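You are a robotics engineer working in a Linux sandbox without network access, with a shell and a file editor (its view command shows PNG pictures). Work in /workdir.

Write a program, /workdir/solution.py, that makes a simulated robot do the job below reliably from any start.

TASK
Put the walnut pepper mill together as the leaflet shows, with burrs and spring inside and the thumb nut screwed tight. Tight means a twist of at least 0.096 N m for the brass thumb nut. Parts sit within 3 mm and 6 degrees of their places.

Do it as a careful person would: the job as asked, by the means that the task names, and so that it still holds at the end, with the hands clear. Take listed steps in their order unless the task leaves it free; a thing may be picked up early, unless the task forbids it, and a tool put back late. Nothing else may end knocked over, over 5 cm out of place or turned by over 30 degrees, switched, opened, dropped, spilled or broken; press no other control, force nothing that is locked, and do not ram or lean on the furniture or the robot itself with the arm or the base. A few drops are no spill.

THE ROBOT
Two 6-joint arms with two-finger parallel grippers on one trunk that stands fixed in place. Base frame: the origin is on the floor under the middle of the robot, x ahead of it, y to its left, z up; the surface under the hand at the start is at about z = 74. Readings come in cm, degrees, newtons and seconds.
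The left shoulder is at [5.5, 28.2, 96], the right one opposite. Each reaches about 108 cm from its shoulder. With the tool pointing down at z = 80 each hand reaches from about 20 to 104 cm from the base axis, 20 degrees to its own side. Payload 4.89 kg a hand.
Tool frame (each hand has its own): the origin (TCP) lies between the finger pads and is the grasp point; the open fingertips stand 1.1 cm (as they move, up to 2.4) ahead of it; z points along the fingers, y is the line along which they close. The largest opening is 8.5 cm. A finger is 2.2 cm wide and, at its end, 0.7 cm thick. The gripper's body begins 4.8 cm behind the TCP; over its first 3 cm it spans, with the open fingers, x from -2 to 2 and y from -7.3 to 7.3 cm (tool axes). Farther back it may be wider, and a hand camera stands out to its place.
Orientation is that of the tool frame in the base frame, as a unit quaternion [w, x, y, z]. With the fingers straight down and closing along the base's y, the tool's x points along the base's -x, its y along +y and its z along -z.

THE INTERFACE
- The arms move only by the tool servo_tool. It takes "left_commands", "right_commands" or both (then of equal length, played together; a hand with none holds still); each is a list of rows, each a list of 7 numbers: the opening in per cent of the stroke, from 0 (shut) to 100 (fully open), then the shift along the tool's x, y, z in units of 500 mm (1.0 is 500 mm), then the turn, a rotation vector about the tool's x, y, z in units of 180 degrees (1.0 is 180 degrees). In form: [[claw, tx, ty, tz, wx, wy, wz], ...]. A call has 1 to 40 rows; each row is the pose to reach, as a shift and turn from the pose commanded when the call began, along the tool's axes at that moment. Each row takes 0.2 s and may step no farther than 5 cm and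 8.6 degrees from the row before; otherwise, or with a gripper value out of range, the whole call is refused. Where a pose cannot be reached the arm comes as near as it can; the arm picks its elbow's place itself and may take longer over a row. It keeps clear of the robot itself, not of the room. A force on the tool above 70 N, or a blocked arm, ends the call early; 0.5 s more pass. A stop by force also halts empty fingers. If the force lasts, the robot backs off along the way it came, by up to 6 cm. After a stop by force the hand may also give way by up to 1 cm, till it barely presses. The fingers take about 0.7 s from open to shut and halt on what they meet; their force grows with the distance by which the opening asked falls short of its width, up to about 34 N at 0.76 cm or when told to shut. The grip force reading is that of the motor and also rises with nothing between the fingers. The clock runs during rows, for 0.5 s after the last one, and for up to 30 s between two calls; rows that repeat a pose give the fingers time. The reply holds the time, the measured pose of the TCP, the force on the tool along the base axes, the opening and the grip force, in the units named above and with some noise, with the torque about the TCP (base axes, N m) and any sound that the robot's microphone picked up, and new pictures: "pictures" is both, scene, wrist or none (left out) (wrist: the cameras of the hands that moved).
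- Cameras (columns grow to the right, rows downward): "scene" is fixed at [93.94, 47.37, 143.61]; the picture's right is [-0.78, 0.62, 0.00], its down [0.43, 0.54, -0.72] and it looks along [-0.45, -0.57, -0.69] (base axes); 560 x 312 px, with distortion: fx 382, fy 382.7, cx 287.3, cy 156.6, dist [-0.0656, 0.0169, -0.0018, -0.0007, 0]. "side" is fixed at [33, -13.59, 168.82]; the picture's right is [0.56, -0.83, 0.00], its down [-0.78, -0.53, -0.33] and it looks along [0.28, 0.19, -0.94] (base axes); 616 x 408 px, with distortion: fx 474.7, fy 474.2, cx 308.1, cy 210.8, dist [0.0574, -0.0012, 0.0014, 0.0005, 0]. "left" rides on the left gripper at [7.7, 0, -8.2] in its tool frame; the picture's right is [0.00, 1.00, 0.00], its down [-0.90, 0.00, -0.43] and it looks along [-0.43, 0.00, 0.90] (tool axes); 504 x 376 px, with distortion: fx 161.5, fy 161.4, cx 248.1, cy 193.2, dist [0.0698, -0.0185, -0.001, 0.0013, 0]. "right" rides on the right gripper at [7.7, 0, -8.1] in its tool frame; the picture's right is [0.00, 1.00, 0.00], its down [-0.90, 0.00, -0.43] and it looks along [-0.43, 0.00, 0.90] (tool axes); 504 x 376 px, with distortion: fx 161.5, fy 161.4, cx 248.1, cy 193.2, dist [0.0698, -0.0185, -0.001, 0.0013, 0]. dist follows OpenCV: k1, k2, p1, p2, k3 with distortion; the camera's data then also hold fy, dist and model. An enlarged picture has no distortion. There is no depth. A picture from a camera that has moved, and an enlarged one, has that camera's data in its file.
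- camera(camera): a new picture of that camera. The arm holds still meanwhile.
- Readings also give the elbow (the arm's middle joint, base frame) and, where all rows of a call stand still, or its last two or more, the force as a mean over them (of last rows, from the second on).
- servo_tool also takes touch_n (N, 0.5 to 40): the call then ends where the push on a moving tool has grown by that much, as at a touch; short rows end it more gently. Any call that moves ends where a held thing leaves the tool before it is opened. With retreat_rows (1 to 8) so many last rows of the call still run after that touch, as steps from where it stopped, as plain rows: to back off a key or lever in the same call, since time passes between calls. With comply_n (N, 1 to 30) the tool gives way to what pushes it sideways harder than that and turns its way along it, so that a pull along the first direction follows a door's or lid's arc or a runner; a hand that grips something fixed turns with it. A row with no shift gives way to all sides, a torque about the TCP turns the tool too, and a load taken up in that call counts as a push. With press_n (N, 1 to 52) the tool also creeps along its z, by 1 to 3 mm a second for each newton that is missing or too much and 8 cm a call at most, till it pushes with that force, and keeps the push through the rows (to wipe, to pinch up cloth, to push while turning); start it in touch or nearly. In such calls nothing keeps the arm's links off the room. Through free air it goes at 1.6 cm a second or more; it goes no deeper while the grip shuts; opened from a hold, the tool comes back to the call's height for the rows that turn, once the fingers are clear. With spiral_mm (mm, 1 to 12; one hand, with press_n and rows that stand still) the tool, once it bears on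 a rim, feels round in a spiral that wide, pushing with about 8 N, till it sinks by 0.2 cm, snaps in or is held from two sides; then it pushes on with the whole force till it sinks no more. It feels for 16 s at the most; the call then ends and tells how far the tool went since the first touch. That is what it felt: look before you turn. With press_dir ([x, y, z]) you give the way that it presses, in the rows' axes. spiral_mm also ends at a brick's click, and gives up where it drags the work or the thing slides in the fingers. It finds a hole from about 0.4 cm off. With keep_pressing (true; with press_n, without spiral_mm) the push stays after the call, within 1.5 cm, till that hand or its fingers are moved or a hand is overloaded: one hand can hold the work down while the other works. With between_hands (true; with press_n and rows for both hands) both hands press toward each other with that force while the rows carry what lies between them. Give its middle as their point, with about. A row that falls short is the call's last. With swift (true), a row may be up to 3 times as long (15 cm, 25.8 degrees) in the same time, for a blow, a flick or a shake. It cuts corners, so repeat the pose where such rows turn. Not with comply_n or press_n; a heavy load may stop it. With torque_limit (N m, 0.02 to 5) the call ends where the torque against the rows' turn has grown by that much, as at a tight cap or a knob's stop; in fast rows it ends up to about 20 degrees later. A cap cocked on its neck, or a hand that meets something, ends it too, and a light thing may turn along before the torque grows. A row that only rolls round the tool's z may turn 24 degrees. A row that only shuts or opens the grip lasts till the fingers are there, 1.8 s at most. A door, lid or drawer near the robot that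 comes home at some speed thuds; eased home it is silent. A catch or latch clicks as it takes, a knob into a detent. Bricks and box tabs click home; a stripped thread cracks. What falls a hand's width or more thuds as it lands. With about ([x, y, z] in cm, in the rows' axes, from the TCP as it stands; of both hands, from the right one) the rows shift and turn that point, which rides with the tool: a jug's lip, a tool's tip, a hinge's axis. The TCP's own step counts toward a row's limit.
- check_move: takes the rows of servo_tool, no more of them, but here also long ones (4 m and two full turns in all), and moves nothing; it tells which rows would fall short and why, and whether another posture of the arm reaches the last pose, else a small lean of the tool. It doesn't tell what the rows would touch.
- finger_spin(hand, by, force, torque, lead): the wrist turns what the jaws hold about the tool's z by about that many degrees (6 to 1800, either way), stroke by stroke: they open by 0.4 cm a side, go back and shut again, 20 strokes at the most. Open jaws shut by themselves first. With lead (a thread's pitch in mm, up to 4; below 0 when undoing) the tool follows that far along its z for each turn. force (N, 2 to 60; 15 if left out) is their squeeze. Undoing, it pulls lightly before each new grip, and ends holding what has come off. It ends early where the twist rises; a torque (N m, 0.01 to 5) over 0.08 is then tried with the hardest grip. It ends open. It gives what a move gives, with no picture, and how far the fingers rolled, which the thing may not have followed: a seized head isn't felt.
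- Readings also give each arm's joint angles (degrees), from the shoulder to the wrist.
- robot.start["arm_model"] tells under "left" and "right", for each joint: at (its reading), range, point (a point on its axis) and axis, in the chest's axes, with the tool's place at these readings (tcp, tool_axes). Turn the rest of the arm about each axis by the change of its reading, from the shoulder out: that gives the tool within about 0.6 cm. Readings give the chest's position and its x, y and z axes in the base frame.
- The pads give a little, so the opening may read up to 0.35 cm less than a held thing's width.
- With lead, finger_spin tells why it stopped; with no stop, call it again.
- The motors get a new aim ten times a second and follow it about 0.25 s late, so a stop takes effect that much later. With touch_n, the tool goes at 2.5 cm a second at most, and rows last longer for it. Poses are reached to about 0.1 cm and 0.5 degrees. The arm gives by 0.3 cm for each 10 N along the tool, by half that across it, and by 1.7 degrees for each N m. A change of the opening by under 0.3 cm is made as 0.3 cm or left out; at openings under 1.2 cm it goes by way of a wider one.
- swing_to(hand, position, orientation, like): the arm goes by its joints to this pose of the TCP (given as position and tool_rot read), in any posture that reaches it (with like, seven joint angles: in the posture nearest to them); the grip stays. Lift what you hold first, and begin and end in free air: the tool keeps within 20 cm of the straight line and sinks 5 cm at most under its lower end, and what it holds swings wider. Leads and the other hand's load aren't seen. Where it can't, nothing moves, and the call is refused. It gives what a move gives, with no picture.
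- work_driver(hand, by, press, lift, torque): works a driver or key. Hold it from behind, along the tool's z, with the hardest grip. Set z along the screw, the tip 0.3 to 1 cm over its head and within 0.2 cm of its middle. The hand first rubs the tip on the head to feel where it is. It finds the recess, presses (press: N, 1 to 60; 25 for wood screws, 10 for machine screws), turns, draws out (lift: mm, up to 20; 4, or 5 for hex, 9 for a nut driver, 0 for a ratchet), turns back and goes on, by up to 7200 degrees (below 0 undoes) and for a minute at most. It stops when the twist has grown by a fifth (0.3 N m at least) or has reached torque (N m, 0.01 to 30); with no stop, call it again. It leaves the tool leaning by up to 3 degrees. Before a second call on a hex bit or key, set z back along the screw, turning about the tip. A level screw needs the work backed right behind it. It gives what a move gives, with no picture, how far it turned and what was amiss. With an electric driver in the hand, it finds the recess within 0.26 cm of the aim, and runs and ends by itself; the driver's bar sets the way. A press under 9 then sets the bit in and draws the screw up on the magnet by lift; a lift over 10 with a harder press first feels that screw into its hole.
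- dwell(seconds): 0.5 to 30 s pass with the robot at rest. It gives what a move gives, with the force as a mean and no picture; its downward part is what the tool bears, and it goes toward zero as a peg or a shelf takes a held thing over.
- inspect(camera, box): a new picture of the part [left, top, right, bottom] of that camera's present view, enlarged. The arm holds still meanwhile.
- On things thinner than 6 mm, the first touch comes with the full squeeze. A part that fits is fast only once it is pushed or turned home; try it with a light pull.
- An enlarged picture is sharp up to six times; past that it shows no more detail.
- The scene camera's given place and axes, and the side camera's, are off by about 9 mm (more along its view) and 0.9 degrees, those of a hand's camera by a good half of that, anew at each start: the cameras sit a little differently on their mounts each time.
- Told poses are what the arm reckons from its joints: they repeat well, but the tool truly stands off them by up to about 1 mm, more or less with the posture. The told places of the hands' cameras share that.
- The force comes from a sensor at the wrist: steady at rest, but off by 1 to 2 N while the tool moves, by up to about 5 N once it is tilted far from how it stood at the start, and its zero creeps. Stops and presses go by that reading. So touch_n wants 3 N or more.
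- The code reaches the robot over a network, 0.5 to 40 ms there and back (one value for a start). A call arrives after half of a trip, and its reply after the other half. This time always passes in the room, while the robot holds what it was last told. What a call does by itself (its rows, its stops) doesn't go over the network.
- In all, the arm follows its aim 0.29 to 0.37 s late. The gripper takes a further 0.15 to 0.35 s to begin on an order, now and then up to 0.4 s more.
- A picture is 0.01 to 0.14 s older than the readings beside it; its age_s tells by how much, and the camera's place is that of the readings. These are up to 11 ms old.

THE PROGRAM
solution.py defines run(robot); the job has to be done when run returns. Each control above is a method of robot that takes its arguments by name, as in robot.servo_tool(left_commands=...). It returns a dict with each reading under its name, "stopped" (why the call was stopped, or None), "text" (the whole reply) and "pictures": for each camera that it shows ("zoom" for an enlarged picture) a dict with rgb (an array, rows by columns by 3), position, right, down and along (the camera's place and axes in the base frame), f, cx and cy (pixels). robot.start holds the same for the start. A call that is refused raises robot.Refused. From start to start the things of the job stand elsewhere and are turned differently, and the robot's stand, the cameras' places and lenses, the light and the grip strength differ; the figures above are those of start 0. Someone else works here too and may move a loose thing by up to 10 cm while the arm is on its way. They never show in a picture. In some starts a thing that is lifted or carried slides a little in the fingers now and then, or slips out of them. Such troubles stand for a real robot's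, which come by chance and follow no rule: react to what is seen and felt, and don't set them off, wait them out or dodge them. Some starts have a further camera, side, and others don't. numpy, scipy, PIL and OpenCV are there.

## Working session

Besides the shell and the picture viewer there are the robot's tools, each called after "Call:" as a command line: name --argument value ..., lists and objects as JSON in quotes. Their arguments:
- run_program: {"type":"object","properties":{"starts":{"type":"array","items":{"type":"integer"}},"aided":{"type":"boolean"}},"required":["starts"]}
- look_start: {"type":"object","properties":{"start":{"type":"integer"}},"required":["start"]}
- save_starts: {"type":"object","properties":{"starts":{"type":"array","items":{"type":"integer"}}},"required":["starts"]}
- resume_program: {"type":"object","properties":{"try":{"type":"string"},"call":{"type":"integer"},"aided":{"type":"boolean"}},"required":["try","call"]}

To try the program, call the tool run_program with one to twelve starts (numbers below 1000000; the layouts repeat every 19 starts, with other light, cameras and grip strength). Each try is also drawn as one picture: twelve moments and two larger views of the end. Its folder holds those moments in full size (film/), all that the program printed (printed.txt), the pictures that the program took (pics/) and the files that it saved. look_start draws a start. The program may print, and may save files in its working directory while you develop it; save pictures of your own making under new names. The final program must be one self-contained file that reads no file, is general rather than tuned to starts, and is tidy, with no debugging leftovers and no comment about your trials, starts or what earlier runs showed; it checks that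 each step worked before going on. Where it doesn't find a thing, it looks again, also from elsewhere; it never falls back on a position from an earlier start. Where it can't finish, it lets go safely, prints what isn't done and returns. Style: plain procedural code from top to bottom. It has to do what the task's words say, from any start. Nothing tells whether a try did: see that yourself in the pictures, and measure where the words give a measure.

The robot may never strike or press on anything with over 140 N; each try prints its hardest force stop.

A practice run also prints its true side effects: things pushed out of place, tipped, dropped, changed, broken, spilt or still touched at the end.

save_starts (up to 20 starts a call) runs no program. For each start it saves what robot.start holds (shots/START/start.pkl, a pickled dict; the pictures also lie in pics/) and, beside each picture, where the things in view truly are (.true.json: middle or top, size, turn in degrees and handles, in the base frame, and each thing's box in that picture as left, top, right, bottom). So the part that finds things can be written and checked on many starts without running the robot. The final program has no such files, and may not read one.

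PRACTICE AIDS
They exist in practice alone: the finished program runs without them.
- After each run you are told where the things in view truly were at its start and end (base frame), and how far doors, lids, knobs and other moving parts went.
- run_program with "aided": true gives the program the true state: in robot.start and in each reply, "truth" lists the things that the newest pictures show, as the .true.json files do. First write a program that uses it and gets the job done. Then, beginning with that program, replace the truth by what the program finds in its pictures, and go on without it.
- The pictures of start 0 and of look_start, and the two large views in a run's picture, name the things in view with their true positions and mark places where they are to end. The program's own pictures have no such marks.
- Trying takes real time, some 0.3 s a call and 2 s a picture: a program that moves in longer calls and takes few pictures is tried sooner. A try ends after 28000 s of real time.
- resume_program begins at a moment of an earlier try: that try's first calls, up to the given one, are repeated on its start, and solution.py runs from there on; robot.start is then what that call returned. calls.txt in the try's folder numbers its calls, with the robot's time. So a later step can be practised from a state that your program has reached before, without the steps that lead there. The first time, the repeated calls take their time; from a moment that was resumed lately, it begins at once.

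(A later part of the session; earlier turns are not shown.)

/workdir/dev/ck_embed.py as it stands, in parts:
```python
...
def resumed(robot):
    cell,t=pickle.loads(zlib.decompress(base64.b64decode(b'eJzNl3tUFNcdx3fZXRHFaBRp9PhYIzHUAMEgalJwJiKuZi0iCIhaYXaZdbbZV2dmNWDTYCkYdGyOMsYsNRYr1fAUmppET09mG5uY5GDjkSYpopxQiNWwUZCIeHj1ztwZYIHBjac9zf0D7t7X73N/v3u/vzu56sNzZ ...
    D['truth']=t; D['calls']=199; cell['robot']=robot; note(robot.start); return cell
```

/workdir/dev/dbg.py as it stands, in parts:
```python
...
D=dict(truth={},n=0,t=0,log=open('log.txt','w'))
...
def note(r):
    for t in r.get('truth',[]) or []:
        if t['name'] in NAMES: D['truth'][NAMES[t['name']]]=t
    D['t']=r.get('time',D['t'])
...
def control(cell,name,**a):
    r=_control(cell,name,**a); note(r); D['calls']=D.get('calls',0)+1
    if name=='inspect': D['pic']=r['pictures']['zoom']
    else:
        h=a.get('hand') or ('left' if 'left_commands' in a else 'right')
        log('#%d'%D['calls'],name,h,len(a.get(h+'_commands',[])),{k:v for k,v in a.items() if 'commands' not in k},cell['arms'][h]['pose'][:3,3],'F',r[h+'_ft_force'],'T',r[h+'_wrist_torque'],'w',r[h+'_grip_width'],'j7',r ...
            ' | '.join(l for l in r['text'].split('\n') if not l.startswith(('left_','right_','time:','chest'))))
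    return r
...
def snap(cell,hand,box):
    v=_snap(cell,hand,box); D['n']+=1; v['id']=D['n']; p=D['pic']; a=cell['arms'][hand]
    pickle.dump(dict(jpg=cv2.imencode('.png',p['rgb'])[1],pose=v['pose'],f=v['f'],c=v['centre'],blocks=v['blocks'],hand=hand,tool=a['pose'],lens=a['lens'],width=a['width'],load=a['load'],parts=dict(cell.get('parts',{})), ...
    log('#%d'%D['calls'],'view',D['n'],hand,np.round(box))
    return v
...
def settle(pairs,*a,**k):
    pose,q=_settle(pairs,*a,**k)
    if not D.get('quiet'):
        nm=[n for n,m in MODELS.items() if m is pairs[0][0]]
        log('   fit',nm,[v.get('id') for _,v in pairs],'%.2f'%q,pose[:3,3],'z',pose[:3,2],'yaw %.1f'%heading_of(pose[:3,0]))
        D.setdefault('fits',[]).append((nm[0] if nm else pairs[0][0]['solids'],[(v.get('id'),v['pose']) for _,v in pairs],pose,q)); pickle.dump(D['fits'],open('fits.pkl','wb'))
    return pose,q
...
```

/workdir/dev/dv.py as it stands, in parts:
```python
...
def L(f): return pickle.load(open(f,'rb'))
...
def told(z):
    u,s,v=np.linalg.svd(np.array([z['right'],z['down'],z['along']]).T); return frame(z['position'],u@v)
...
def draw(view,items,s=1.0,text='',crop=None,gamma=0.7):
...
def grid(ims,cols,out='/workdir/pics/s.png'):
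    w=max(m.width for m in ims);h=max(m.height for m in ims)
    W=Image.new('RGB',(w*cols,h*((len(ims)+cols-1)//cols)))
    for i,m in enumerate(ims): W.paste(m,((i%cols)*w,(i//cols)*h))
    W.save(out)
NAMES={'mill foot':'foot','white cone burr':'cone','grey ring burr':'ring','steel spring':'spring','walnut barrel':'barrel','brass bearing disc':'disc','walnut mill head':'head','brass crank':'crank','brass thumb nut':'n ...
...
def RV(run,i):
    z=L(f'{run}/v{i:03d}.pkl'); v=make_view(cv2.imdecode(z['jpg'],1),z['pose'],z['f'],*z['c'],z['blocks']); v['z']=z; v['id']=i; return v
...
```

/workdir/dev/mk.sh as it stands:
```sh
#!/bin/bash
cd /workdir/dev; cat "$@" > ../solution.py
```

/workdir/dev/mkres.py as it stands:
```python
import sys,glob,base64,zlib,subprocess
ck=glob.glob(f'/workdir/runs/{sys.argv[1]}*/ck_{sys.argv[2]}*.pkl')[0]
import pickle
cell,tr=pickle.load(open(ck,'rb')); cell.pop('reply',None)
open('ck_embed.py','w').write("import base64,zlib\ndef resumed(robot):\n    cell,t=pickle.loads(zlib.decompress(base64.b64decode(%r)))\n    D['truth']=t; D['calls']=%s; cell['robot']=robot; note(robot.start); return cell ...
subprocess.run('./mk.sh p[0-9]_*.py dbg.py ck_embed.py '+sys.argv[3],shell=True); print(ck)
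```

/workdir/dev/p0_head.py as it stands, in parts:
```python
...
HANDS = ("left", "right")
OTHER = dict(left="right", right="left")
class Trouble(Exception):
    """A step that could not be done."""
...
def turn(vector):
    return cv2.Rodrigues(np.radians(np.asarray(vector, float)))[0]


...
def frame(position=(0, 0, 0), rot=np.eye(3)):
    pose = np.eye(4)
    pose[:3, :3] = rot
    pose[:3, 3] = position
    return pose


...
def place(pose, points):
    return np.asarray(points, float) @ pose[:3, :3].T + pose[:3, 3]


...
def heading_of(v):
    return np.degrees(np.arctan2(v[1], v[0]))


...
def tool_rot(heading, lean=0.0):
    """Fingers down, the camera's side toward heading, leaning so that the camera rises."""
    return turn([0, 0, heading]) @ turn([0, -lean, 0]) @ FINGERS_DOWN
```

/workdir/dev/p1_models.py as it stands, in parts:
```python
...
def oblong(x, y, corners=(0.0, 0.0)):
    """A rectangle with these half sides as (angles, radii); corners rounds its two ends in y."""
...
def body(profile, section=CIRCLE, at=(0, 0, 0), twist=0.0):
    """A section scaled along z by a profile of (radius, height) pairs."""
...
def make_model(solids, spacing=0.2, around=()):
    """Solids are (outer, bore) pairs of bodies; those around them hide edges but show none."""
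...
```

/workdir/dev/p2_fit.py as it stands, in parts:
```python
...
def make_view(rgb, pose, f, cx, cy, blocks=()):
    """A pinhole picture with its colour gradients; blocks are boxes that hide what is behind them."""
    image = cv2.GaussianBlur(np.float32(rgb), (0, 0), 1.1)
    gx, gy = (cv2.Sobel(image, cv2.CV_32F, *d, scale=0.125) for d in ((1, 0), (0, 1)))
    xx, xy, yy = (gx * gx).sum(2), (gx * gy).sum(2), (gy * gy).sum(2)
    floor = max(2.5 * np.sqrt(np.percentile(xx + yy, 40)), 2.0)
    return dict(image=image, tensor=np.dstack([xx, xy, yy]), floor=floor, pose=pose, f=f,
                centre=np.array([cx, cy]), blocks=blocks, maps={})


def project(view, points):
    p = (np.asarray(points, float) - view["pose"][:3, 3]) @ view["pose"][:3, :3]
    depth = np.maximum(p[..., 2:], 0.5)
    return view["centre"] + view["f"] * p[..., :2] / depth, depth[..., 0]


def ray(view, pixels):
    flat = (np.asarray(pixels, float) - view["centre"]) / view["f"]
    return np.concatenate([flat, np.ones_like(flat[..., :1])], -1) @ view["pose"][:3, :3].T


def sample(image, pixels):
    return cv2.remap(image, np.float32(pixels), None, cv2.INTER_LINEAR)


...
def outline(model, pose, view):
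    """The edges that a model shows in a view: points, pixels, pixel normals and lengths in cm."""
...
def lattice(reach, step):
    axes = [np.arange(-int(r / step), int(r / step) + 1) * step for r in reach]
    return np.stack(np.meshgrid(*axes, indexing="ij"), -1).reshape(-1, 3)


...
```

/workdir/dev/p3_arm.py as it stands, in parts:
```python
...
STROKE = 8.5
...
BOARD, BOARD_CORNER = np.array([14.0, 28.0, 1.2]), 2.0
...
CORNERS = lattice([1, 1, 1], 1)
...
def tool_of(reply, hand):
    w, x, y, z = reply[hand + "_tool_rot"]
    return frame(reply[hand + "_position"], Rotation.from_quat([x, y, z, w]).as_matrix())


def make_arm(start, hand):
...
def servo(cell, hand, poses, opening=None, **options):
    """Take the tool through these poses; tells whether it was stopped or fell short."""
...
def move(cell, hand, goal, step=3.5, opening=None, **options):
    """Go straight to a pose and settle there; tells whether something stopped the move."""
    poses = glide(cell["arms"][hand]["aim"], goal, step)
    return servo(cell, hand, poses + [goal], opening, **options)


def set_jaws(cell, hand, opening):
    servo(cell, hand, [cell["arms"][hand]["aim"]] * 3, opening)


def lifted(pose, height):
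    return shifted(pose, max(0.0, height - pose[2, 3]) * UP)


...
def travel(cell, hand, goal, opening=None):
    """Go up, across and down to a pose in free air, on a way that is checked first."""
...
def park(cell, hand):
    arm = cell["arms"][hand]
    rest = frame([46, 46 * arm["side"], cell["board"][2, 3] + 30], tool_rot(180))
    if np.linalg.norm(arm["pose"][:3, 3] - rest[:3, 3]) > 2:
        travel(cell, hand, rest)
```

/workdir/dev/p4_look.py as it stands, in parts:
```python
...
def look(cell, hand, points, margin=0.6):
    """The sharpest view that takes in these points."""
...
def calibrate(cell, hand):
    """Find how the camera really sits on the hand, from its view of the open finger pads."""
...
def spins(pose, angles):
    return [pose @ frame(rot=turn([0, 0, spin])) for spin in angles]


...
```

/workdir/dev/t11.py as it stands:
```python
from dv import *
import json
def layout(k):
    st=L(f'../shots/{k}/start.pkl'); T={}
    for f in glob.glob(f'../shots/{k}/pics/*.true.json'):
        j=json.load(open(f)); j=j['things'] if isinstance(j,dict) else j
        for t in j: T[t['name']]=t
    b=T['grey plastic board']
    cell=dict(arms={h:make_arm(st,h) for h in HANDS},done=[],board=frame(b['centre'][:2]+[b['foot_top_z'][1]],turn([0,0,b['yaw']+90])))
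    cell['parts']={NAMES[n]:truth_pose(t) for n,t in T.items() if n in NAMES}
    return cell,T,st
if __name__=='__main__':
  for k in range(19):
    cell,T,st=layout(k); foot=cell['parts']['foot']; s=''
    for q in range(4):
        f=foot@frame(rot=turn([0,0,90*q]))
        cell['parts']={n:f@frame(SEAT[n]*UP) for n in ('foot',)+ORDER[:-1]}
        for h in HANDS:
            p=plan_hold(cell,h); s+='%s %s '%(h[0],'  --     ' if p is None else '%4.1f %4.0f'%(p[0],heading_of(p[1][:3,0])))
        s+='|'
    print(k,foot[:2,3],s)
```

```bash
cd /workdir/dev; tail -32 ../runs/014*/log.txt | cut -c1-330; python - <<'E'
from dv import *
run=glob.glob('../runs/014*')[0]; print(sorted(os.listdir(run)))
n=len(glob.glob(run+'/v*.pkl'))
grid([draw(RV(run,i),[],s=.75,text=str(i)) for i in range(n-5,n+1)],3)
E
```

```text
406.0 #210 servo_tool left 2 {} [ 60.58 -16.9   80.44] F [-0.2, 0.2, 0.4] T [-0.02, -0.03, 0.04] w 3.65 j7 -3.0  left joints allow a turn about the tool's z of: [170.0, -170.0]
407.9 #211 servo_tool left 6 {'touch_n': 6} [ 60.53 -16.93  77.97] F [-0.6, 0.3, 0.1] T [-0.05, -0.09, 0.03] w 3.65 j7 -3.0  left joints allow a turn about the tool's z of: [170.0, -170.0]
409.7 #212 servo_tool left 3 {} [ 60.53 -16.93  77.98] F [-0.7, 0.4, 0.9] T [-0.05, -0.1, 0.03] w 1.98 j7 -3.0  left joints allow a turn about the tool's z of: [170.0, -170.0]
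411.4 #213 servo_tool left 5 {} [ 60.53 -16.93  80.45] F [-0.2, 0.6, -0.9] T [-0.1, -0.06, 0.02] w 1.98 j7 -3.0  left joints allow a turn about the tool's z of: [170.0, -170.0]
413.7 #214 servo_tool left 8 {} [ 60.55 -16.92  94.77] F [-0.5, 0.4, -0.7] T [-0.08, -0.07, -0.01] w 1.98 j7 -3.0  left joints allow a turn about the tool's z of: [170.0, -170.0]
418.6 #215 servo_tool left 21 {} [ 46.02  45.99 105.19] F [-0.5, 0.1, -0.6] T [-0.01, -0.1, 0.02] w 1.98 j7 -25.3  left joints allow a turn about the tool's z of: [150.0, -200.0]
424.4 #216 servo_tool right 24 {} [ 62.26 -10.98  78.12] F [-0.4, 0.1, 0.0] T [-0.01, 0.02, -0.07] w 8.51 j7 75.4  right joints allow a turn about the tool's z of: [100.0, -250.0]
428.7 #217 servo_tool right 18 {'touch_n': 6} [61.73 -3.03 77.37] F [-0.3, -0.1, 0.2] T [-0.02, 0.02, -0.09] w 8.51 j7 91.0  right joints allow a turn about the tool's z of: [80.0, -260.0]
430.4 #218 servo_tool right 3 {} [61.74 -3.04 77.38] F [-0.3, 0.0, 0.5] T [-0.08, 0.01, -0.09] w 6.23 j7 91.0  right joints allow a turn about the tool's z of: [80.0, -260.0]
432.2 #219 servo_tool right 3 {} [61.75 -3.05 77.39] F [-0.7, 0.0, 3.1] T [-0.05, 0.04, -0.09] w 5.51 j7 91.0  right joints allow a turn about the tool's z of: [80.0, -260.0]
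432.2 #220 view 4 left [214. 196. 298. 259.]
432.2    fit ['nut'] [4] 0.57 [-0.25  0.01  2.76] z [ 0.04 -0.02 -1.  ] yaw 151.3
432.2    fit ['nut'] [4] 0.57 [-0.26  0.01  2.77] z [ 0.04 -0.02 -1.  ] yaw 150.8
436.9 #221 servo_tool left 18 {} [67.89 -1.31 94.74] F [-0.6, 1.3, -0.4] T [-0.18, -0.08, 0.01] w 1.98 j7 -25.2  left joints allow a turn about the tool's z of: [150.0, -200.0]
436.9 #222 view 5 left [173. 118. 257. 181.]
438.6 #223 servo_tool left 5 {} [60.22 -7.79 94.88] F [-0.5, 0.8, -0.3] T [-0.1, -0.09, 0.01] w 1.98 j7 -18.0  left joints allow a turn about the tool's z of: [150.0, -190.0]
438.6 #224 view 6 left [250. 119. 334. 182.]
438.6    fit [] [5, 6] 0.42 [61.61 -2.12 75.3 ] z [-0.  0.  1.] yaw 85.4
438.6 #225 view 7 left [213. 198. 297. 261.]
438.6    fit ['nut'] [7] 0.52 [-0.3   0.02  2.88] z [ 0.03 -0.02 -1.  ] yaw 151.3
438.6    fit ['nut'] [7] 0.54 [-0.23  0.01  2.74] z [ 0.06 -0.02 -1.  ] yaw 152.9
441.6 #226 servo_tool left 4 {} [61.29 -2.   94.5 ] F [-0.6, 0.0, -0.2] T [0.01, -0.09, 0.01] w 1.98 j7 -19.5  left joints allow a turn about the tool's z of: [150.0, -190.0]
442.8 #227 servo_tool left 3 {} [61.27 -1.99 93.4 ] F [-0.4, 0.5, -0.7] T [-0.05, -0.04, 0.05] w 1.98 j7 -19.5  left joints allow a turn about the tool's z of: [150.0, -190.0]
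444.1 #228 servo_tool left 3 {} [61.55 -1.94 93.41] F [-0.6, 0.5, -0.5] T [-0.07, -0.09, 0.01] w 1.98 j7 -19.7  left joints allow a turn about the tool's z of: [150.0, -190.0]
444.1 checkpoint nut 228
447.7 #229 servo_tool left 17 {'touch_n': 4} [61.58 -1.89 92.38] F [-0.5, 1.1, 0.7] T [-0.07, -0.18, 0.04] w 1.94 j7 -19.7 stopped in row 16 (left hand): the force on the tool changed by as much as was asked; the commanded pose now lies on the row's line, as far along as the tool got left joints allow a turn about the tool's z o
511.5 #230 finger_spin left 0 {'hand': 'left', 'by': 1080, 'force': 20, 'torque': 0.13, 'lead': 1} [61.74 -2.14 92.15] F [-0.2, 0.8, 0.1] T [-0.11, -0.03, 0.03] w 2.93 j7 -148.8  fingers rolled: 1030.0 | strokes: 7
511.5 #231 view 8 left [201. 186. 309. 266.]
575.0 #232 finger_spin left 0 {'hand': 'left', 'by': 1080, 'force': 20, 'torque': 0.13, 'lead': 1} [61.79 -2.16 92.02] F [-0.3, 1.0, 0.2] T [-0.14, -0.05, 0.01] w 2.93 j7 -148.4  fingers rolled: 900.0 | strokes: 6
575.0 #233 view 9 left [200. 187. 309. 268.]
609.4 #234 finger_spin left 0 {'hand': 'left', 'by': 1080, 'force': 20, 'torque': 0.13, 'lead': 1} [61.76 -2.12 92.02] F [-0.9, 0.5, -0.1] T [-0.07, -0.13, 0.01] w 2.93 j7 -8.5 the twist at the wrist rose to the torque asked for fingers rolled: 202.0 | strokes: 4 | stopped: the twist at the wrist rose to the torque asked for
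609.4 #235 view 10 left [203. 187. 308. 265.]
['calls.txt', 'ck_nut_228.pkl', 'film', 'film.png', 'fits.pkl', 'log.txt', 'pics', 'printed.txt', 'solution.py', 'v001.pkl', 'v002.pkl', 'v003.pkl', 'v004.pkl', 'v005.pkl', 'v006.pkl', 'v007.pkl', 'v008.pkl', 'v009.pkl', 'v010.pkl']
```

View /workdir/pics/s.png

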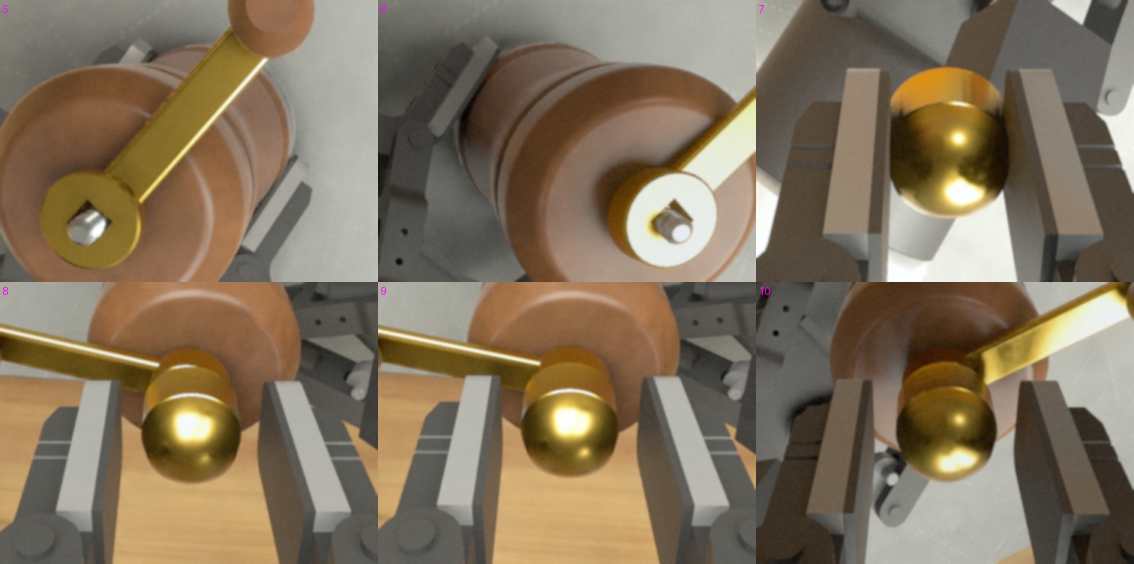

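```bash
cd /workdir/dev; cat > r4.py <<'E'
def txt(r): return [l for l in r['text'].split('\n') if not l.startswith(('left_','right_','time:','chest'))]
def run(robot):
    cell=resumed(robot); hand=cell['hand']; arm=cell['arms'][hand]; other=OTHER[hand]
    arm['aim']=arm['pose']=tool_of(robot.start,hand)
    def tq():
        a=[]
        for k in range(3):
            r=control(cell,'dwell',seconds=1); a.append([r[hand+'_wrist_torque'][2],r[other+'_wrist_torque'][2]])
        return np.array(a).T.ravel()
    print('open',tq())
    set_jaws(cell,hand,0); print('shut',tq(),cell['reply'][hand+'_grasp_force'])
    for k in range(14):
        g=arm['aim']@frame(rot=turn([0,0,1 if k<4 else 4]))
        servo(cell,hand,[g,g]); t=txt(cell['reply'])[1:]; q=tq()
        note(robot.camera(camera=hand))
        print(k,'%.1f'%heading_of(arm['pose'][:3,0]),q,D['truth']['nut']['yaw'],D['truth']['foot']['yaw'],t)
    print(tr('crank','nut','head'))
E
python mkres.py 014 nut r4.py; tail -2 ../runs/014*/calls.txt
```

```text
/workdir/runs/014_start0/ck_nut_228.pkl
234 609.4 s finger_spin
235 609.4 s inspect
```

Call:
resume_program --try "014_start0" --call 235 --aided true

```text
start 0: the program ran to its end; ended at 698 s after 77 calls; force stops 0; side effects: pm foot is still touched; pm barrel is still touched; pm nut is still touched; picture: runs/015_start0/film.png
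truly, at the start (base frame, cm): mill foot middle [61.8, -2.1, 82.6], turned 85.0 degrees; white cone burr middle [59.4, -17.4, 76.0], turned -50.0 degrees; grey ring burr middle [53.1, 5.6, 76.1], turned 170.0 degrees; steel spring middle [64.0, -17.7, 76.4], turned -45.0 degrees; walnut barrel middle [57.3, 18.5, 79.6], turned 161.0 degrees; brass bearing disc middle [75.5, -15.3, 75.7], turned -63.0 degrees; walnut mill head middle [66.0, -25.6, 76.4], turned -66.0 degrees; brass crank middle [49.6, -15.1, 75.1], turned 100.0 degrees; brass thumb nut middle [56.1, -5.4, 76.1], turned -23.0 degrees; grey plastic board middle [65.8, -7.0, 74.6], turned -90.0 degrees; pepper mill leaflet middle [92.7, -5.8, 87.3], turned -92.0 degrees
truly, at the end (base frame, cm): mill foot middle [61.7, -2.1, 82.6], turned 84.0 degrees; walnut barrel middle [61.7, -2.1, 81.0], turned 146.0 degrees; brass bearing disc middle [61.7, -2.1, 85.3], turned -50.0 degrees; walnut mill head middle [61.7, -2.1, 87.0], turned -55.0 degrees; brass crank middle [62.0, 0.3, 89.3], turned 82.0 degrees; brass thumb nut middle [61.7, -2.1, 90.1], turned -19.0 degrees; grey plastic board middle [65.8, -7.0, 74.6], turned -90.0 degrees; pepper mill leaflet middle [92.7, -5.8, 87.3], turned -92.0 degrees
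truly, parts that move: brown gift box right inner wall turns from 90 (shut) to 0 (open) degrees: -0 at the start, -0 to -0 on the way, -0 at the end; brown gift box right wall top turns from 90 (shut) to 0 (open) degrees: -0 at the start, -0 to -0 on the way, -0 at the end; brown gift box right outer wall turns from 90 (shut) to 0 (open) degrees: -0 at the start, -0 to -0 on the way, -0 at the end; brown gift box right back ear turns from 90 (shut) to 0 (open) degrees: 0 at the start, 0 to 0 on the way, 0 at the end; brown gift box right lid wing turns from 90 (shut) to 0 (open) degrees: 0 at the start, 0 to 0 on the way, 0 at the end; brown gift box right front ear turns from 90 (shut) to 0 (open) degrees: -0 at the start, -0 to -0 on the way, -0 at the end
open [ 0.02  0.02  0.02 -0.13 -0.09 -0.09]
shut [-0.01  0.    0.   -0.06 -0.09 -0.1 ] 33.5
0 143.0 [ 0.1   0.07  0.05 -0.16 -0.18 -0.17] -15.0 85.0 []
1 142.0 [ 0.09  0.08  0.07 -0.21 -0.19 -0.14] -15.0 84.0 []
2 140.8 [ 0.11  0.11  0.07 -0.16 -0.15 -0.17] -16.0 84.0 []
3 140.1 [ 0.13  0.11  0.1  -0.24 -0.22 -0.21] -17.0 84.0 []
4 136.1 [ 0.27  0.21  0.2  -0.35 -0.33 -0.3 ] -19.0 84.0 []
5 132.2 [ 0.32  0.24  0.23 -0.38 -0.25 -0.23] -19.0 84.0 []
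6 128.3 [ 0.29  0.27  0.32 -0.34 -0.34 -0.38] -19.0 84.0 []
7 124.1 [ 0.28  0.2   0.25 -0.39 -0.31 -0.3 ] -19.0 84.0 []
8 120.1 [ 0.23  0.2   0.19 -0.28 -0.29 -0.33] -19.0 84.0 []
9 116.0 [ 0.18  0.18  0.2  -0.28 -0.25 -0.29] -19.0 84.0 []
10 112.1 [ 0.15  0.15  0.15 -0.2  -0.26 -0.26] -19.0 84.0 []
11 107.7 [ 0.09  0.07  0.02 -0.15 -0.15 -0.13] -19.0 84.0 []
12 103.9 [ 0.1   0.09  0.09 -0.16 -0.15 -0.19] -19.0 84.0 []
13 99.8 [ 0.06  0.05  0.06 -0.15 -0.11 -0.13] -19.0 84.0 []
crank [62.0, 0.3, 89.3] [88.2, 90.5] tilt 1 yaw 82.0; nut [61.7, -2.1, 90.1] [89.1, 91.0] tilt 0 yaw -19.0; head [61.7, -2.1, 87.0] [85.7, 88.3] tilt 0 yaw -55.0;
```

```bash
cd /workdir/dev
python - <<'E'
from dv import *
from t11 import layout
ims=[]
for k in range(19):
    cell,T,st=layout(k); m=Image.fromarray(st['pictures']['left']['rgb']).crop((0,0,504,260)).resize((300,155)); ImageDraw.Draw(m).text((2,2),str(k),fill=(255,0,255)); ims.append(m)
    if k<19: print(k,cell['board'][:3,3],T['grey plastic board']['yaw'],st['left_position'],st['right_position'],[ (n,t['centre'][:2]) for n,t in T.items() if n not in NAMES and 'board' not in n and abs(t['centre'][1])<62 and 'leaflet' not in n])
grid(ims,4)
E
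```

```text
0 [65.8 -7.  75.2] -90.0 [66.91, 26.46, 105.52] [68.16, -24.23, 100.86] []
1 [60.9  4.5 75.2] -90.0 [64.87, 41.53, 102.32] [52.95, -18.48, 109.5] []
2 [70.5  9.6 75.2] -90.0 [61.6, 35.23, 101.73] [54.05, -15.21, 108.3] []
3 [ 65.8 -12.   75.2] -90.0 [59.9, 18.59, 101.87] [51.85, -36.19, 105.31] []
4 [64.8  1.3 75.2] -90.0 [58.36, 20.36, 106.9] [52.91, -18.52, 110.62] []
5 [65.8 -3.7 75.2] -90.0 [55.55, 21.67, 102.76] [67.55, -29.84, 104.41] []
6 [65.8  3.  75.2] -90.0 [56.26, 30.12, 106.73] [61.69, -16.66, 102.49] []
7 [ 65.8 -12.   75.2] -90.0 [57.87, 24.78, 109.14] [63.42, -27.78, 103.11] []
8 [60.8  3.  75.2] -90.0 [56.33, 24.53, 106.82] [50.95, -23.4, 102.31] []
9 [70.8 -2.  75.2] -90.0 [53.12, 17.93, 107.96] [62.14, -24.13, 104.96] []
10 [60.8 -2.  75.2] -90.0 [54.12, 14.68, 106.4] [64.23, -43.03, 110.18] []
11 [75.8  3.  75.2] -90.0 [61.75, 40.49, 99.91] [63.82, -20.63, 107.18] []
12 [61.  -8.6 75.2] -90.0 [59.83, 20.39, 103.4] [70.86, -37.75, 101.51] []
13 [75.8 -2.  75.2] -90.0 [69.37, 36.11, 102.95] [53.79, -15.83, 109.97] [('herb rub tin', [48.8, 61.5])]
14 [70.8  3.  75.2] -90.0 [60.92, 37.07, 102.98] [63.02, -26.33, 106.33] []
15 [ 65.8 -12.   75.2] -90.0 [55.37, 8.36, 105.23] [50.77, -35.91, 106.99] []
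16 [70.8 -2.  75.2] -90.0 [50.83, 23.65, 108.48] [67.46, -29.68, 108.16] []
17 [65.8 -2.  75.2] -90.0 [56.51, 19.48, 102.41] [66.24, -26.95, 102.57] []
18 [60.8 -7.  75.2] -90.0 [60.8, 21.9, 102.02] [67.92, -24.79, 103.55] []
```

View /workdir/pics/s.png

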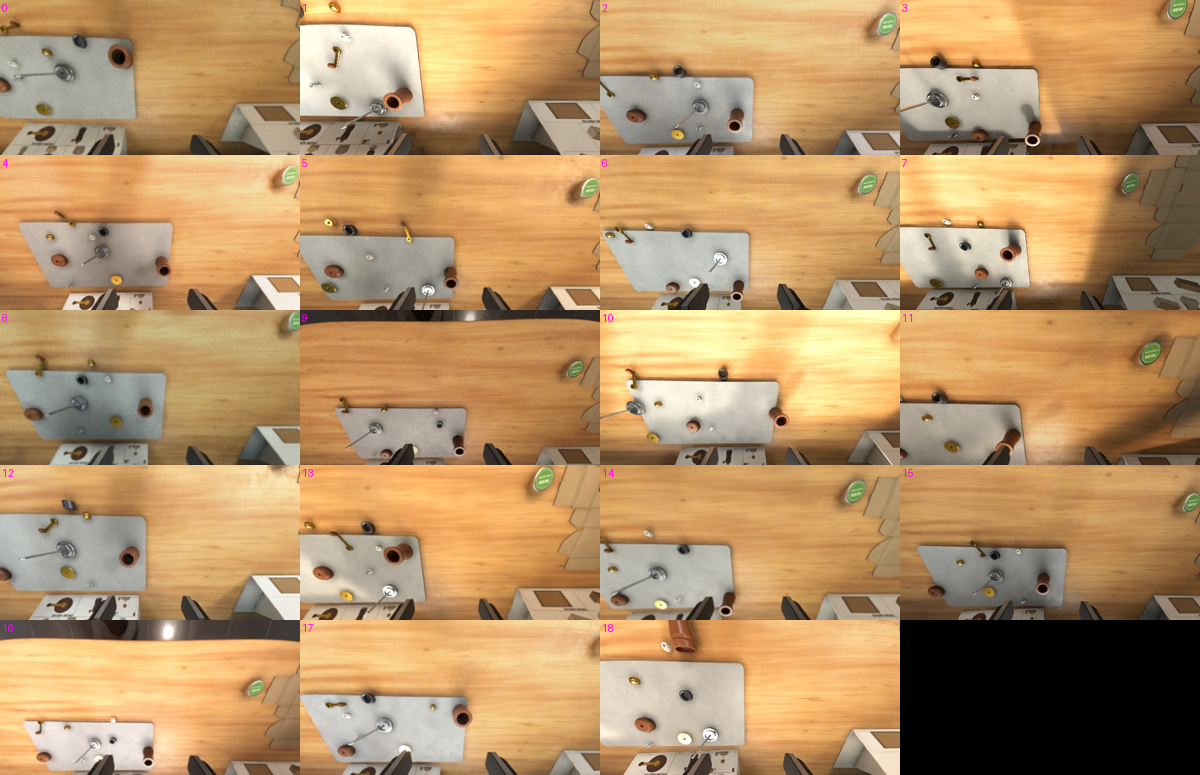

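```bash
cd /workdir/dev; cat > t12.py <<'E'
from dv import *
ims=[]
for k in (3,12):
    T=[L(f) for f in sorted(glob.glob(f'../runs/007_start{k}/sur_left_*.pkl'))]
    T=[t[0] if isinstance(t,(tuple,list)) else t for t in T]
    if k==3: print({a:b for a,b in T[0].items() if a!='rgb'},[(t['f'],t['cx'],t['cy']) for t in T])
    P=told(T[0]); W=make_view(np.zeros((10,10,3)),frame(P[:3,3],tool_rot(90)),500,450,220)
    out=np.zeros((440,900,3),np.uint8); px=np.dstack(np.meshgrid(np.arange(900),np.arange(440)))
    W['pose']=frame(P[:3,3],np.array([[0,1,0],[1,0,0],[0,0,-1.]]).T)
    pts=P[:3,3]+ray(W,px)*30
    for t in T:
        v=dict(pose=told(t),f=t['f'],centre=np.array([t['cx'],t['cy']])); u=project(v,pts)[0]
        m=((u>1)&(u<np.array(t['rgb'].shape[1::-1])-2)).all(2); out[m]=sample(t['rgb'],u)[m]
    ims.append(Image.fromarray(out))
grid(ims,1)
E
python t12.py
```

```text
{'position': array([ 55.19,   3.05, 114.13]), 'right': array([-0.002,  1.   ,  0.   ]), 'down': array([0.901, 0.002, 0.433]), 'along': array([ 0.433,  0.001, -0.901]), 'f': 659.7, 'cx': 672.6, 'cy': 578.2, 'age_s': 0.057, 'tool': {'left': (array([ 62.84,   3.03, 106.04]), array([[-1.   ,  0.   ,  0.002],
       [ 0.   ,  1.   ,  0.   ],
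       [-0.002,  0.   , -1.   ]])), 'right': (array([ 52.11, -50.02, 104.99]), array([[-1.   , -0.008,  0.004],
       [-0.008,  1.   ,  0.   ],
       [-0.004, -0.   , -1.   ]]))}, 'cam': 'left', 'truth': {'mill foot': {'name': 'mill foot', 'centre': [61.7, -18.6, 82.6], 'size': [5.6, 5.6, 14.8], 'yaw': -38.0, 'tilt': 0, 'foot_top_z': [75.2, 89.9]}, 'white cone burr': {'name': 'white cone burr', 'centre': [60.6, -5.9, 76.0], 'size': [1.9, 1.9, 1.6], 'yaw': 178.0, 'tilt': 0, 'foot_top_z': [75.2, 76.8]}, 'grey ring burr': {'name': 'grey ring burr', 'centre': [50.6, -13.5, 75.6], 'size': [3.2, 3.2, 1.8], 'yaw': -123.0, 'tilt': 29, 'foot_top_z': [73.7, 77.4]}, 'steel spring': {'name': 'steel spring', 'centre': [76.8, -19.6, 76.4], 'size': [1.3, 1.3, 2.4], 'yaw': -38.0, 'tilt': 0, 'foot_top_z': [75.2, 77.6]}, 'walnut barrel': {'name': 'walnut barrel', 'centre': [73.6, 13.9, 79.6], 'size': [5.6, 5.6, 8.8], 'yaw': -13.0, 'tilt': 0, 'foot_top_z': [75.2, 84.0]}, 'brass bearing disc': {'name': 'brass bearing disc', 'centre': [71.0, -17.8, 75.7], 'size': [5.0, 5.0, 1.0], 'yaw': 133.0, 'tilt': 0, 'foot_top_z': [75.2, 76.1]}, 'walnut mill head': {'name': 'walnut mill head', 'centre': [76.8, -9.1, 76.4], 'size': [5.2, 5.2, 2.5], 'yaw': 102.0, 'tilt': 0, 'foot_top_z': [75.2, 77.7]}, 'brass crank': {'name': 'brass crank', 'centre': [54.9, -6.6, 76.3], 'size': [6.5, 1.7, 2.2], 'yaw': 93.0, 'tilt': 0, 'foot_top_z': [75.2, 77.4]}, 'brass thumb nut': {'name': 'brass thumb nut', 'centre': [50.5, -3.0, 74.9], 'size': [2.0, 2.0, 1.9], 'yaw': 4.0, 'tilt': 0, 'foot_top_z': [74.0, 75.9]}, 'grey plastic board': {'name': 'grey plastic board', 'centre': [65.8, -12.0, 74.6], 'size': [56.0, 28.0, 1.2], 'yaw': -90.0, 'tilt': 0, 'foot_top_z': [74.0, 75.2]}, 'herb rub tin': {'name': 'herb rub tin', 'centre':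 [38.8, 51.5, 75.2], 'size': [5.1, 5.1, 2.4], 'yaw': -79.0, 'tilt': 0, 'foot_top_z': [74.0, 76.4]}, 'brown gift box right inner wall': {'name': 'brown gift box right inner wall', 'centre': [39.5, 60.8, 74.1], 'handles': [[39.5, 58.9, 74.1]], 'moves': 'turns', 'axis': [-1.0, 0.0, 0.0], 'pivot': [39.5, 63.5, 74.1], 'now': -0.0, 'shut_open': [90.0, 0.0]}, 'brown gift box right back ear': {'name': 'brown gift box right back ear', 'centre': [47.3, 67.8, 74.1], 'handles': [[46.9, 66.1, 74.1]], 'moves': 'turns', 'axis': [-1.0, 0.0, 0.0], 'pivot': [47.5, 70.0, 74.1], 'now': 0.0, 'shut_open': [90.0, 0.0]}, 'brown gift box right wall top': {'name': 'brown gift box right wall top', 'centre': [39.5, 63.8, 74.1], 'moves': 'turns', 'axis': [-1.0, 0.0, 0.0], 'pivot': [39.5, 64.2, 74.1], 'now': -0.0, 'shut_open': [90.0, 0.0]}, 'brown gift box right lid wing': {'name': 'brown gift box right lid wing', 'centre': [55.2, 68.8, 74.1], 'handles': [[56.3, 67.0, 74.1]], 'moves': 'turns', 'axis': [-1.0, 0.0, 0.0], 'pivot': [55.0, 70.8, 74.1], 'now': 0.0, 'shut_open': [90.0, 0.0]}, 'brown gift box right outer wall': {'name': 'brown gift box right outer wall', 'centre': [39.5, 66.9, 74.1], 'moves': 'turns', 'axis': [-1.0, 0.0, 0.0], 'pivot': [39.5, 69.7, 74.1], 'now': -0.0, 'shut_open': [90.0, 0.0]}, 'pepper mill leaflet': {'name': 'pepper mill leaflet', 'centre': [92.1, -11.8, 87.3], 'size': [42.0, 19.3, 26.5], 'yaw': -91.0, 'tilt': 0, 'foot_top_z': [74.0, 100.5]}, 'brown gift box lid': {'name': 'brown gift box lid', 'centre': [55.1, 78.0, 74.1], 'moves': 'turns', 'axis': [0.0, -1.0, 0.0], 'pivot': [50.2, 78.0, 74.1], 'now': -0.0, 'shut_open': [90.0, 0.0]}}, 'box': [76, 45, 204, 141], 'width': {'left': 8.52, 'right': 8.52}} [(659.7, 672.6, 578.2), (639.9, 663.2, 227.3), (647.0, 237.3, 574.8), (637.6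, 237.3, 227.5), (659.7, -194.8, 576.9), (642.1, -187.3, 227.5)]
```

View /workdir/pics/s.png

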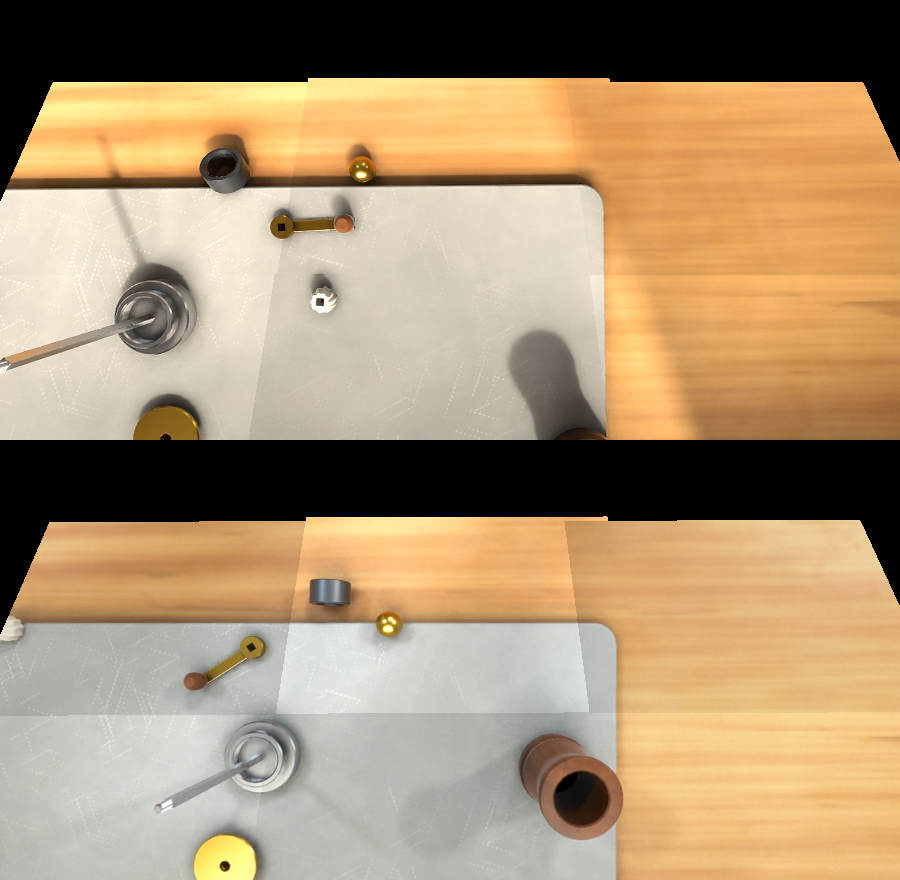

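```bash
cd /workdir/dev; cat > p5_survey.py <<'E'
# ---------------------------------------------------------------- finding the board and the parts

TABLE = 74.0
BOARD_MODEL = make_model([(body([(1, -BOARD[2]), (1, 0)], oblong(*BOARD[:2], (BOARD_CORNER,) * 2)), None)], 0.5)
SURVEY_HEIGHT, SURVEY_HALF, SURVEY_GRAIN = 40.0, 22.0, 0.05


def find_board(cell):
    """Look down with both hands from well above the table and fit the board's outline."""
    for ahead in (62, 72, 52):
        views = []
        for hand, arm in cell["arms"].items():
            move(cell, hand, lifted(arm["aim"], TABLE + 36))
            move(cell, hand, frame([ahead, 22 * arm["side"], TABLE + 36], tool_rot(180)))
        for hand, arm in cell["arms"].items():
            views.append(snap(cell, hand, [0, 0, *arm["size"]]))
        middle = frame([ahead + 3, 0, TABLE + BOARD[2]])
        pose, share = settle([(BOARD_MODEL, view) for view in views], spins(middle, range(-12, 13, 3)),
                             lattice([18, 24, 1.5], 0.7), 0.7, [2, 2, 2, 0.01, 0.01, 3])
        if share > 0.35:
            cell["board"] = frame(pose[:3, 3], turn([0, 0, heading_of(pose[:3, 0])]))
            return
    raise Trouble("the board is not to be seen")


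def overview(cell, hand, middle):
    """A sharp view straight down on a square of the table, pieced together from enlarged pictures."""
    arm, top = cell["arms"][hand], cell["board"][2, 3]
    park(cell, OTHER[hand])
    travel(cell, hand, frame([middle[0] + 5, middle[1], top + SURVEY_HEIGHT - 8], tool_rot(180)), STROKE)
    eye, middle = (arm["pose"] @ arm["lens"])[:3, 3], np.r_[middle[:2], top]
    count, f = int(2 * SURVEY_HALF / SURVEY_GRAIN), (eye[2] - top) / SURVEY_GRAIN
    down = dict(pose=frame(eye, tool_rot(90)), f=f, centre=count / 2 + (eye - middle)[1::-1] / SURVEY_GRAIN)
    floor = eye + (eye[2] - top) * ray(down, np.dstack(np.meshgrid(np.arange(count), np.arange(count))))
    colours, weights = np.zeros((count, count, 3)), np.zeros((count, count))
    half = SURVEY_HALF * np.array([1 / 3, 1 / 2, 0])
    for x, y in ((x, y) for x in (-2, 0, 2) for y in (-1, 1)):
        tile = look(cell, hand, middle + half * ([x, y, 0] + CORNERS), 1.5)
        pixels = project(tile, floor)[0]
        inside = np.minimum(pixels, np.array(tile["rgb"].shape[1::-1]) - 1 - pixels).min(2)
        weight = np.clip(inside / 40, 0, 1) ** 2
        colours += weight[..., None] * sample(tile["rgb"], pixels)
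        weights += weight
    view = make_view(colours / np.maximum(weights, 1e-9)[..., None], down["pose"], f, *down["centre"], tile["blocks"])
    return dict(view, floor_points=floor, covered=weights > 0)
E
python - <<'E'
s=open('p2_fit.py').read()
s=s.replace("return dict(image=image, tensor","return dict(rgb=rgb, image=image, tensor")
open('p2_fit.py','w').write(s)
s=open('dbg.py').read()
s=s.replace("    pickle.dump(dict(jpg=","    if not D.get('nosave'): pickle.dump(dict(jpg=")
s+='''def save_view(v,name,**more):
    pickle.dump(dict(jpg=cv2.imencode('.png',np.uint8(np.clip(v['rgb']+.5,0,255)))[1],pose=v['pose'],f=v['f'],c=v['centre'],blocks=v['blocks'],truth=dict(D['truth']),**more),open(name+'.pkl','wb'))
'''
open('dbg.py','w').write(s)
E
cat > r5.py <<'E'
def run(robot):
    note(robot.start)
    cell=dict(robot=robot,arms={h:make_arm(robot.start,h) for h in HANDS},done=[],parts={})
    ok=[calibrate(cell,h) for h in HANDS]
    find_board(cell); b=cell['board']; t=D['truth']['board']; D['nosave']=1
    print(ok,'board err',b[:3,3]-(t['centre'][:2]+[75.2]),'%.1f %.2f'%(heading_of(b[:3,0]),D['fits'][-1][-1]))
    for h in HANDS:
        v=overview(cell,h,place(b,[-6,19*cell['arms'][h]['side'],0]))
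        save_view(v,'mos_'+h,board=b,covered=np.packbits(v['covered']),arms=cell['arms'])
E
./mk.sh p[0-9]_*.py dbg.py r5.py; python -c "
from dv import *
print(tool_rot(90))"
```

```text
[[ 0.  1.  0.]
 [ 1. -0.  0.]
 [ 0.  0. -1.]]
```

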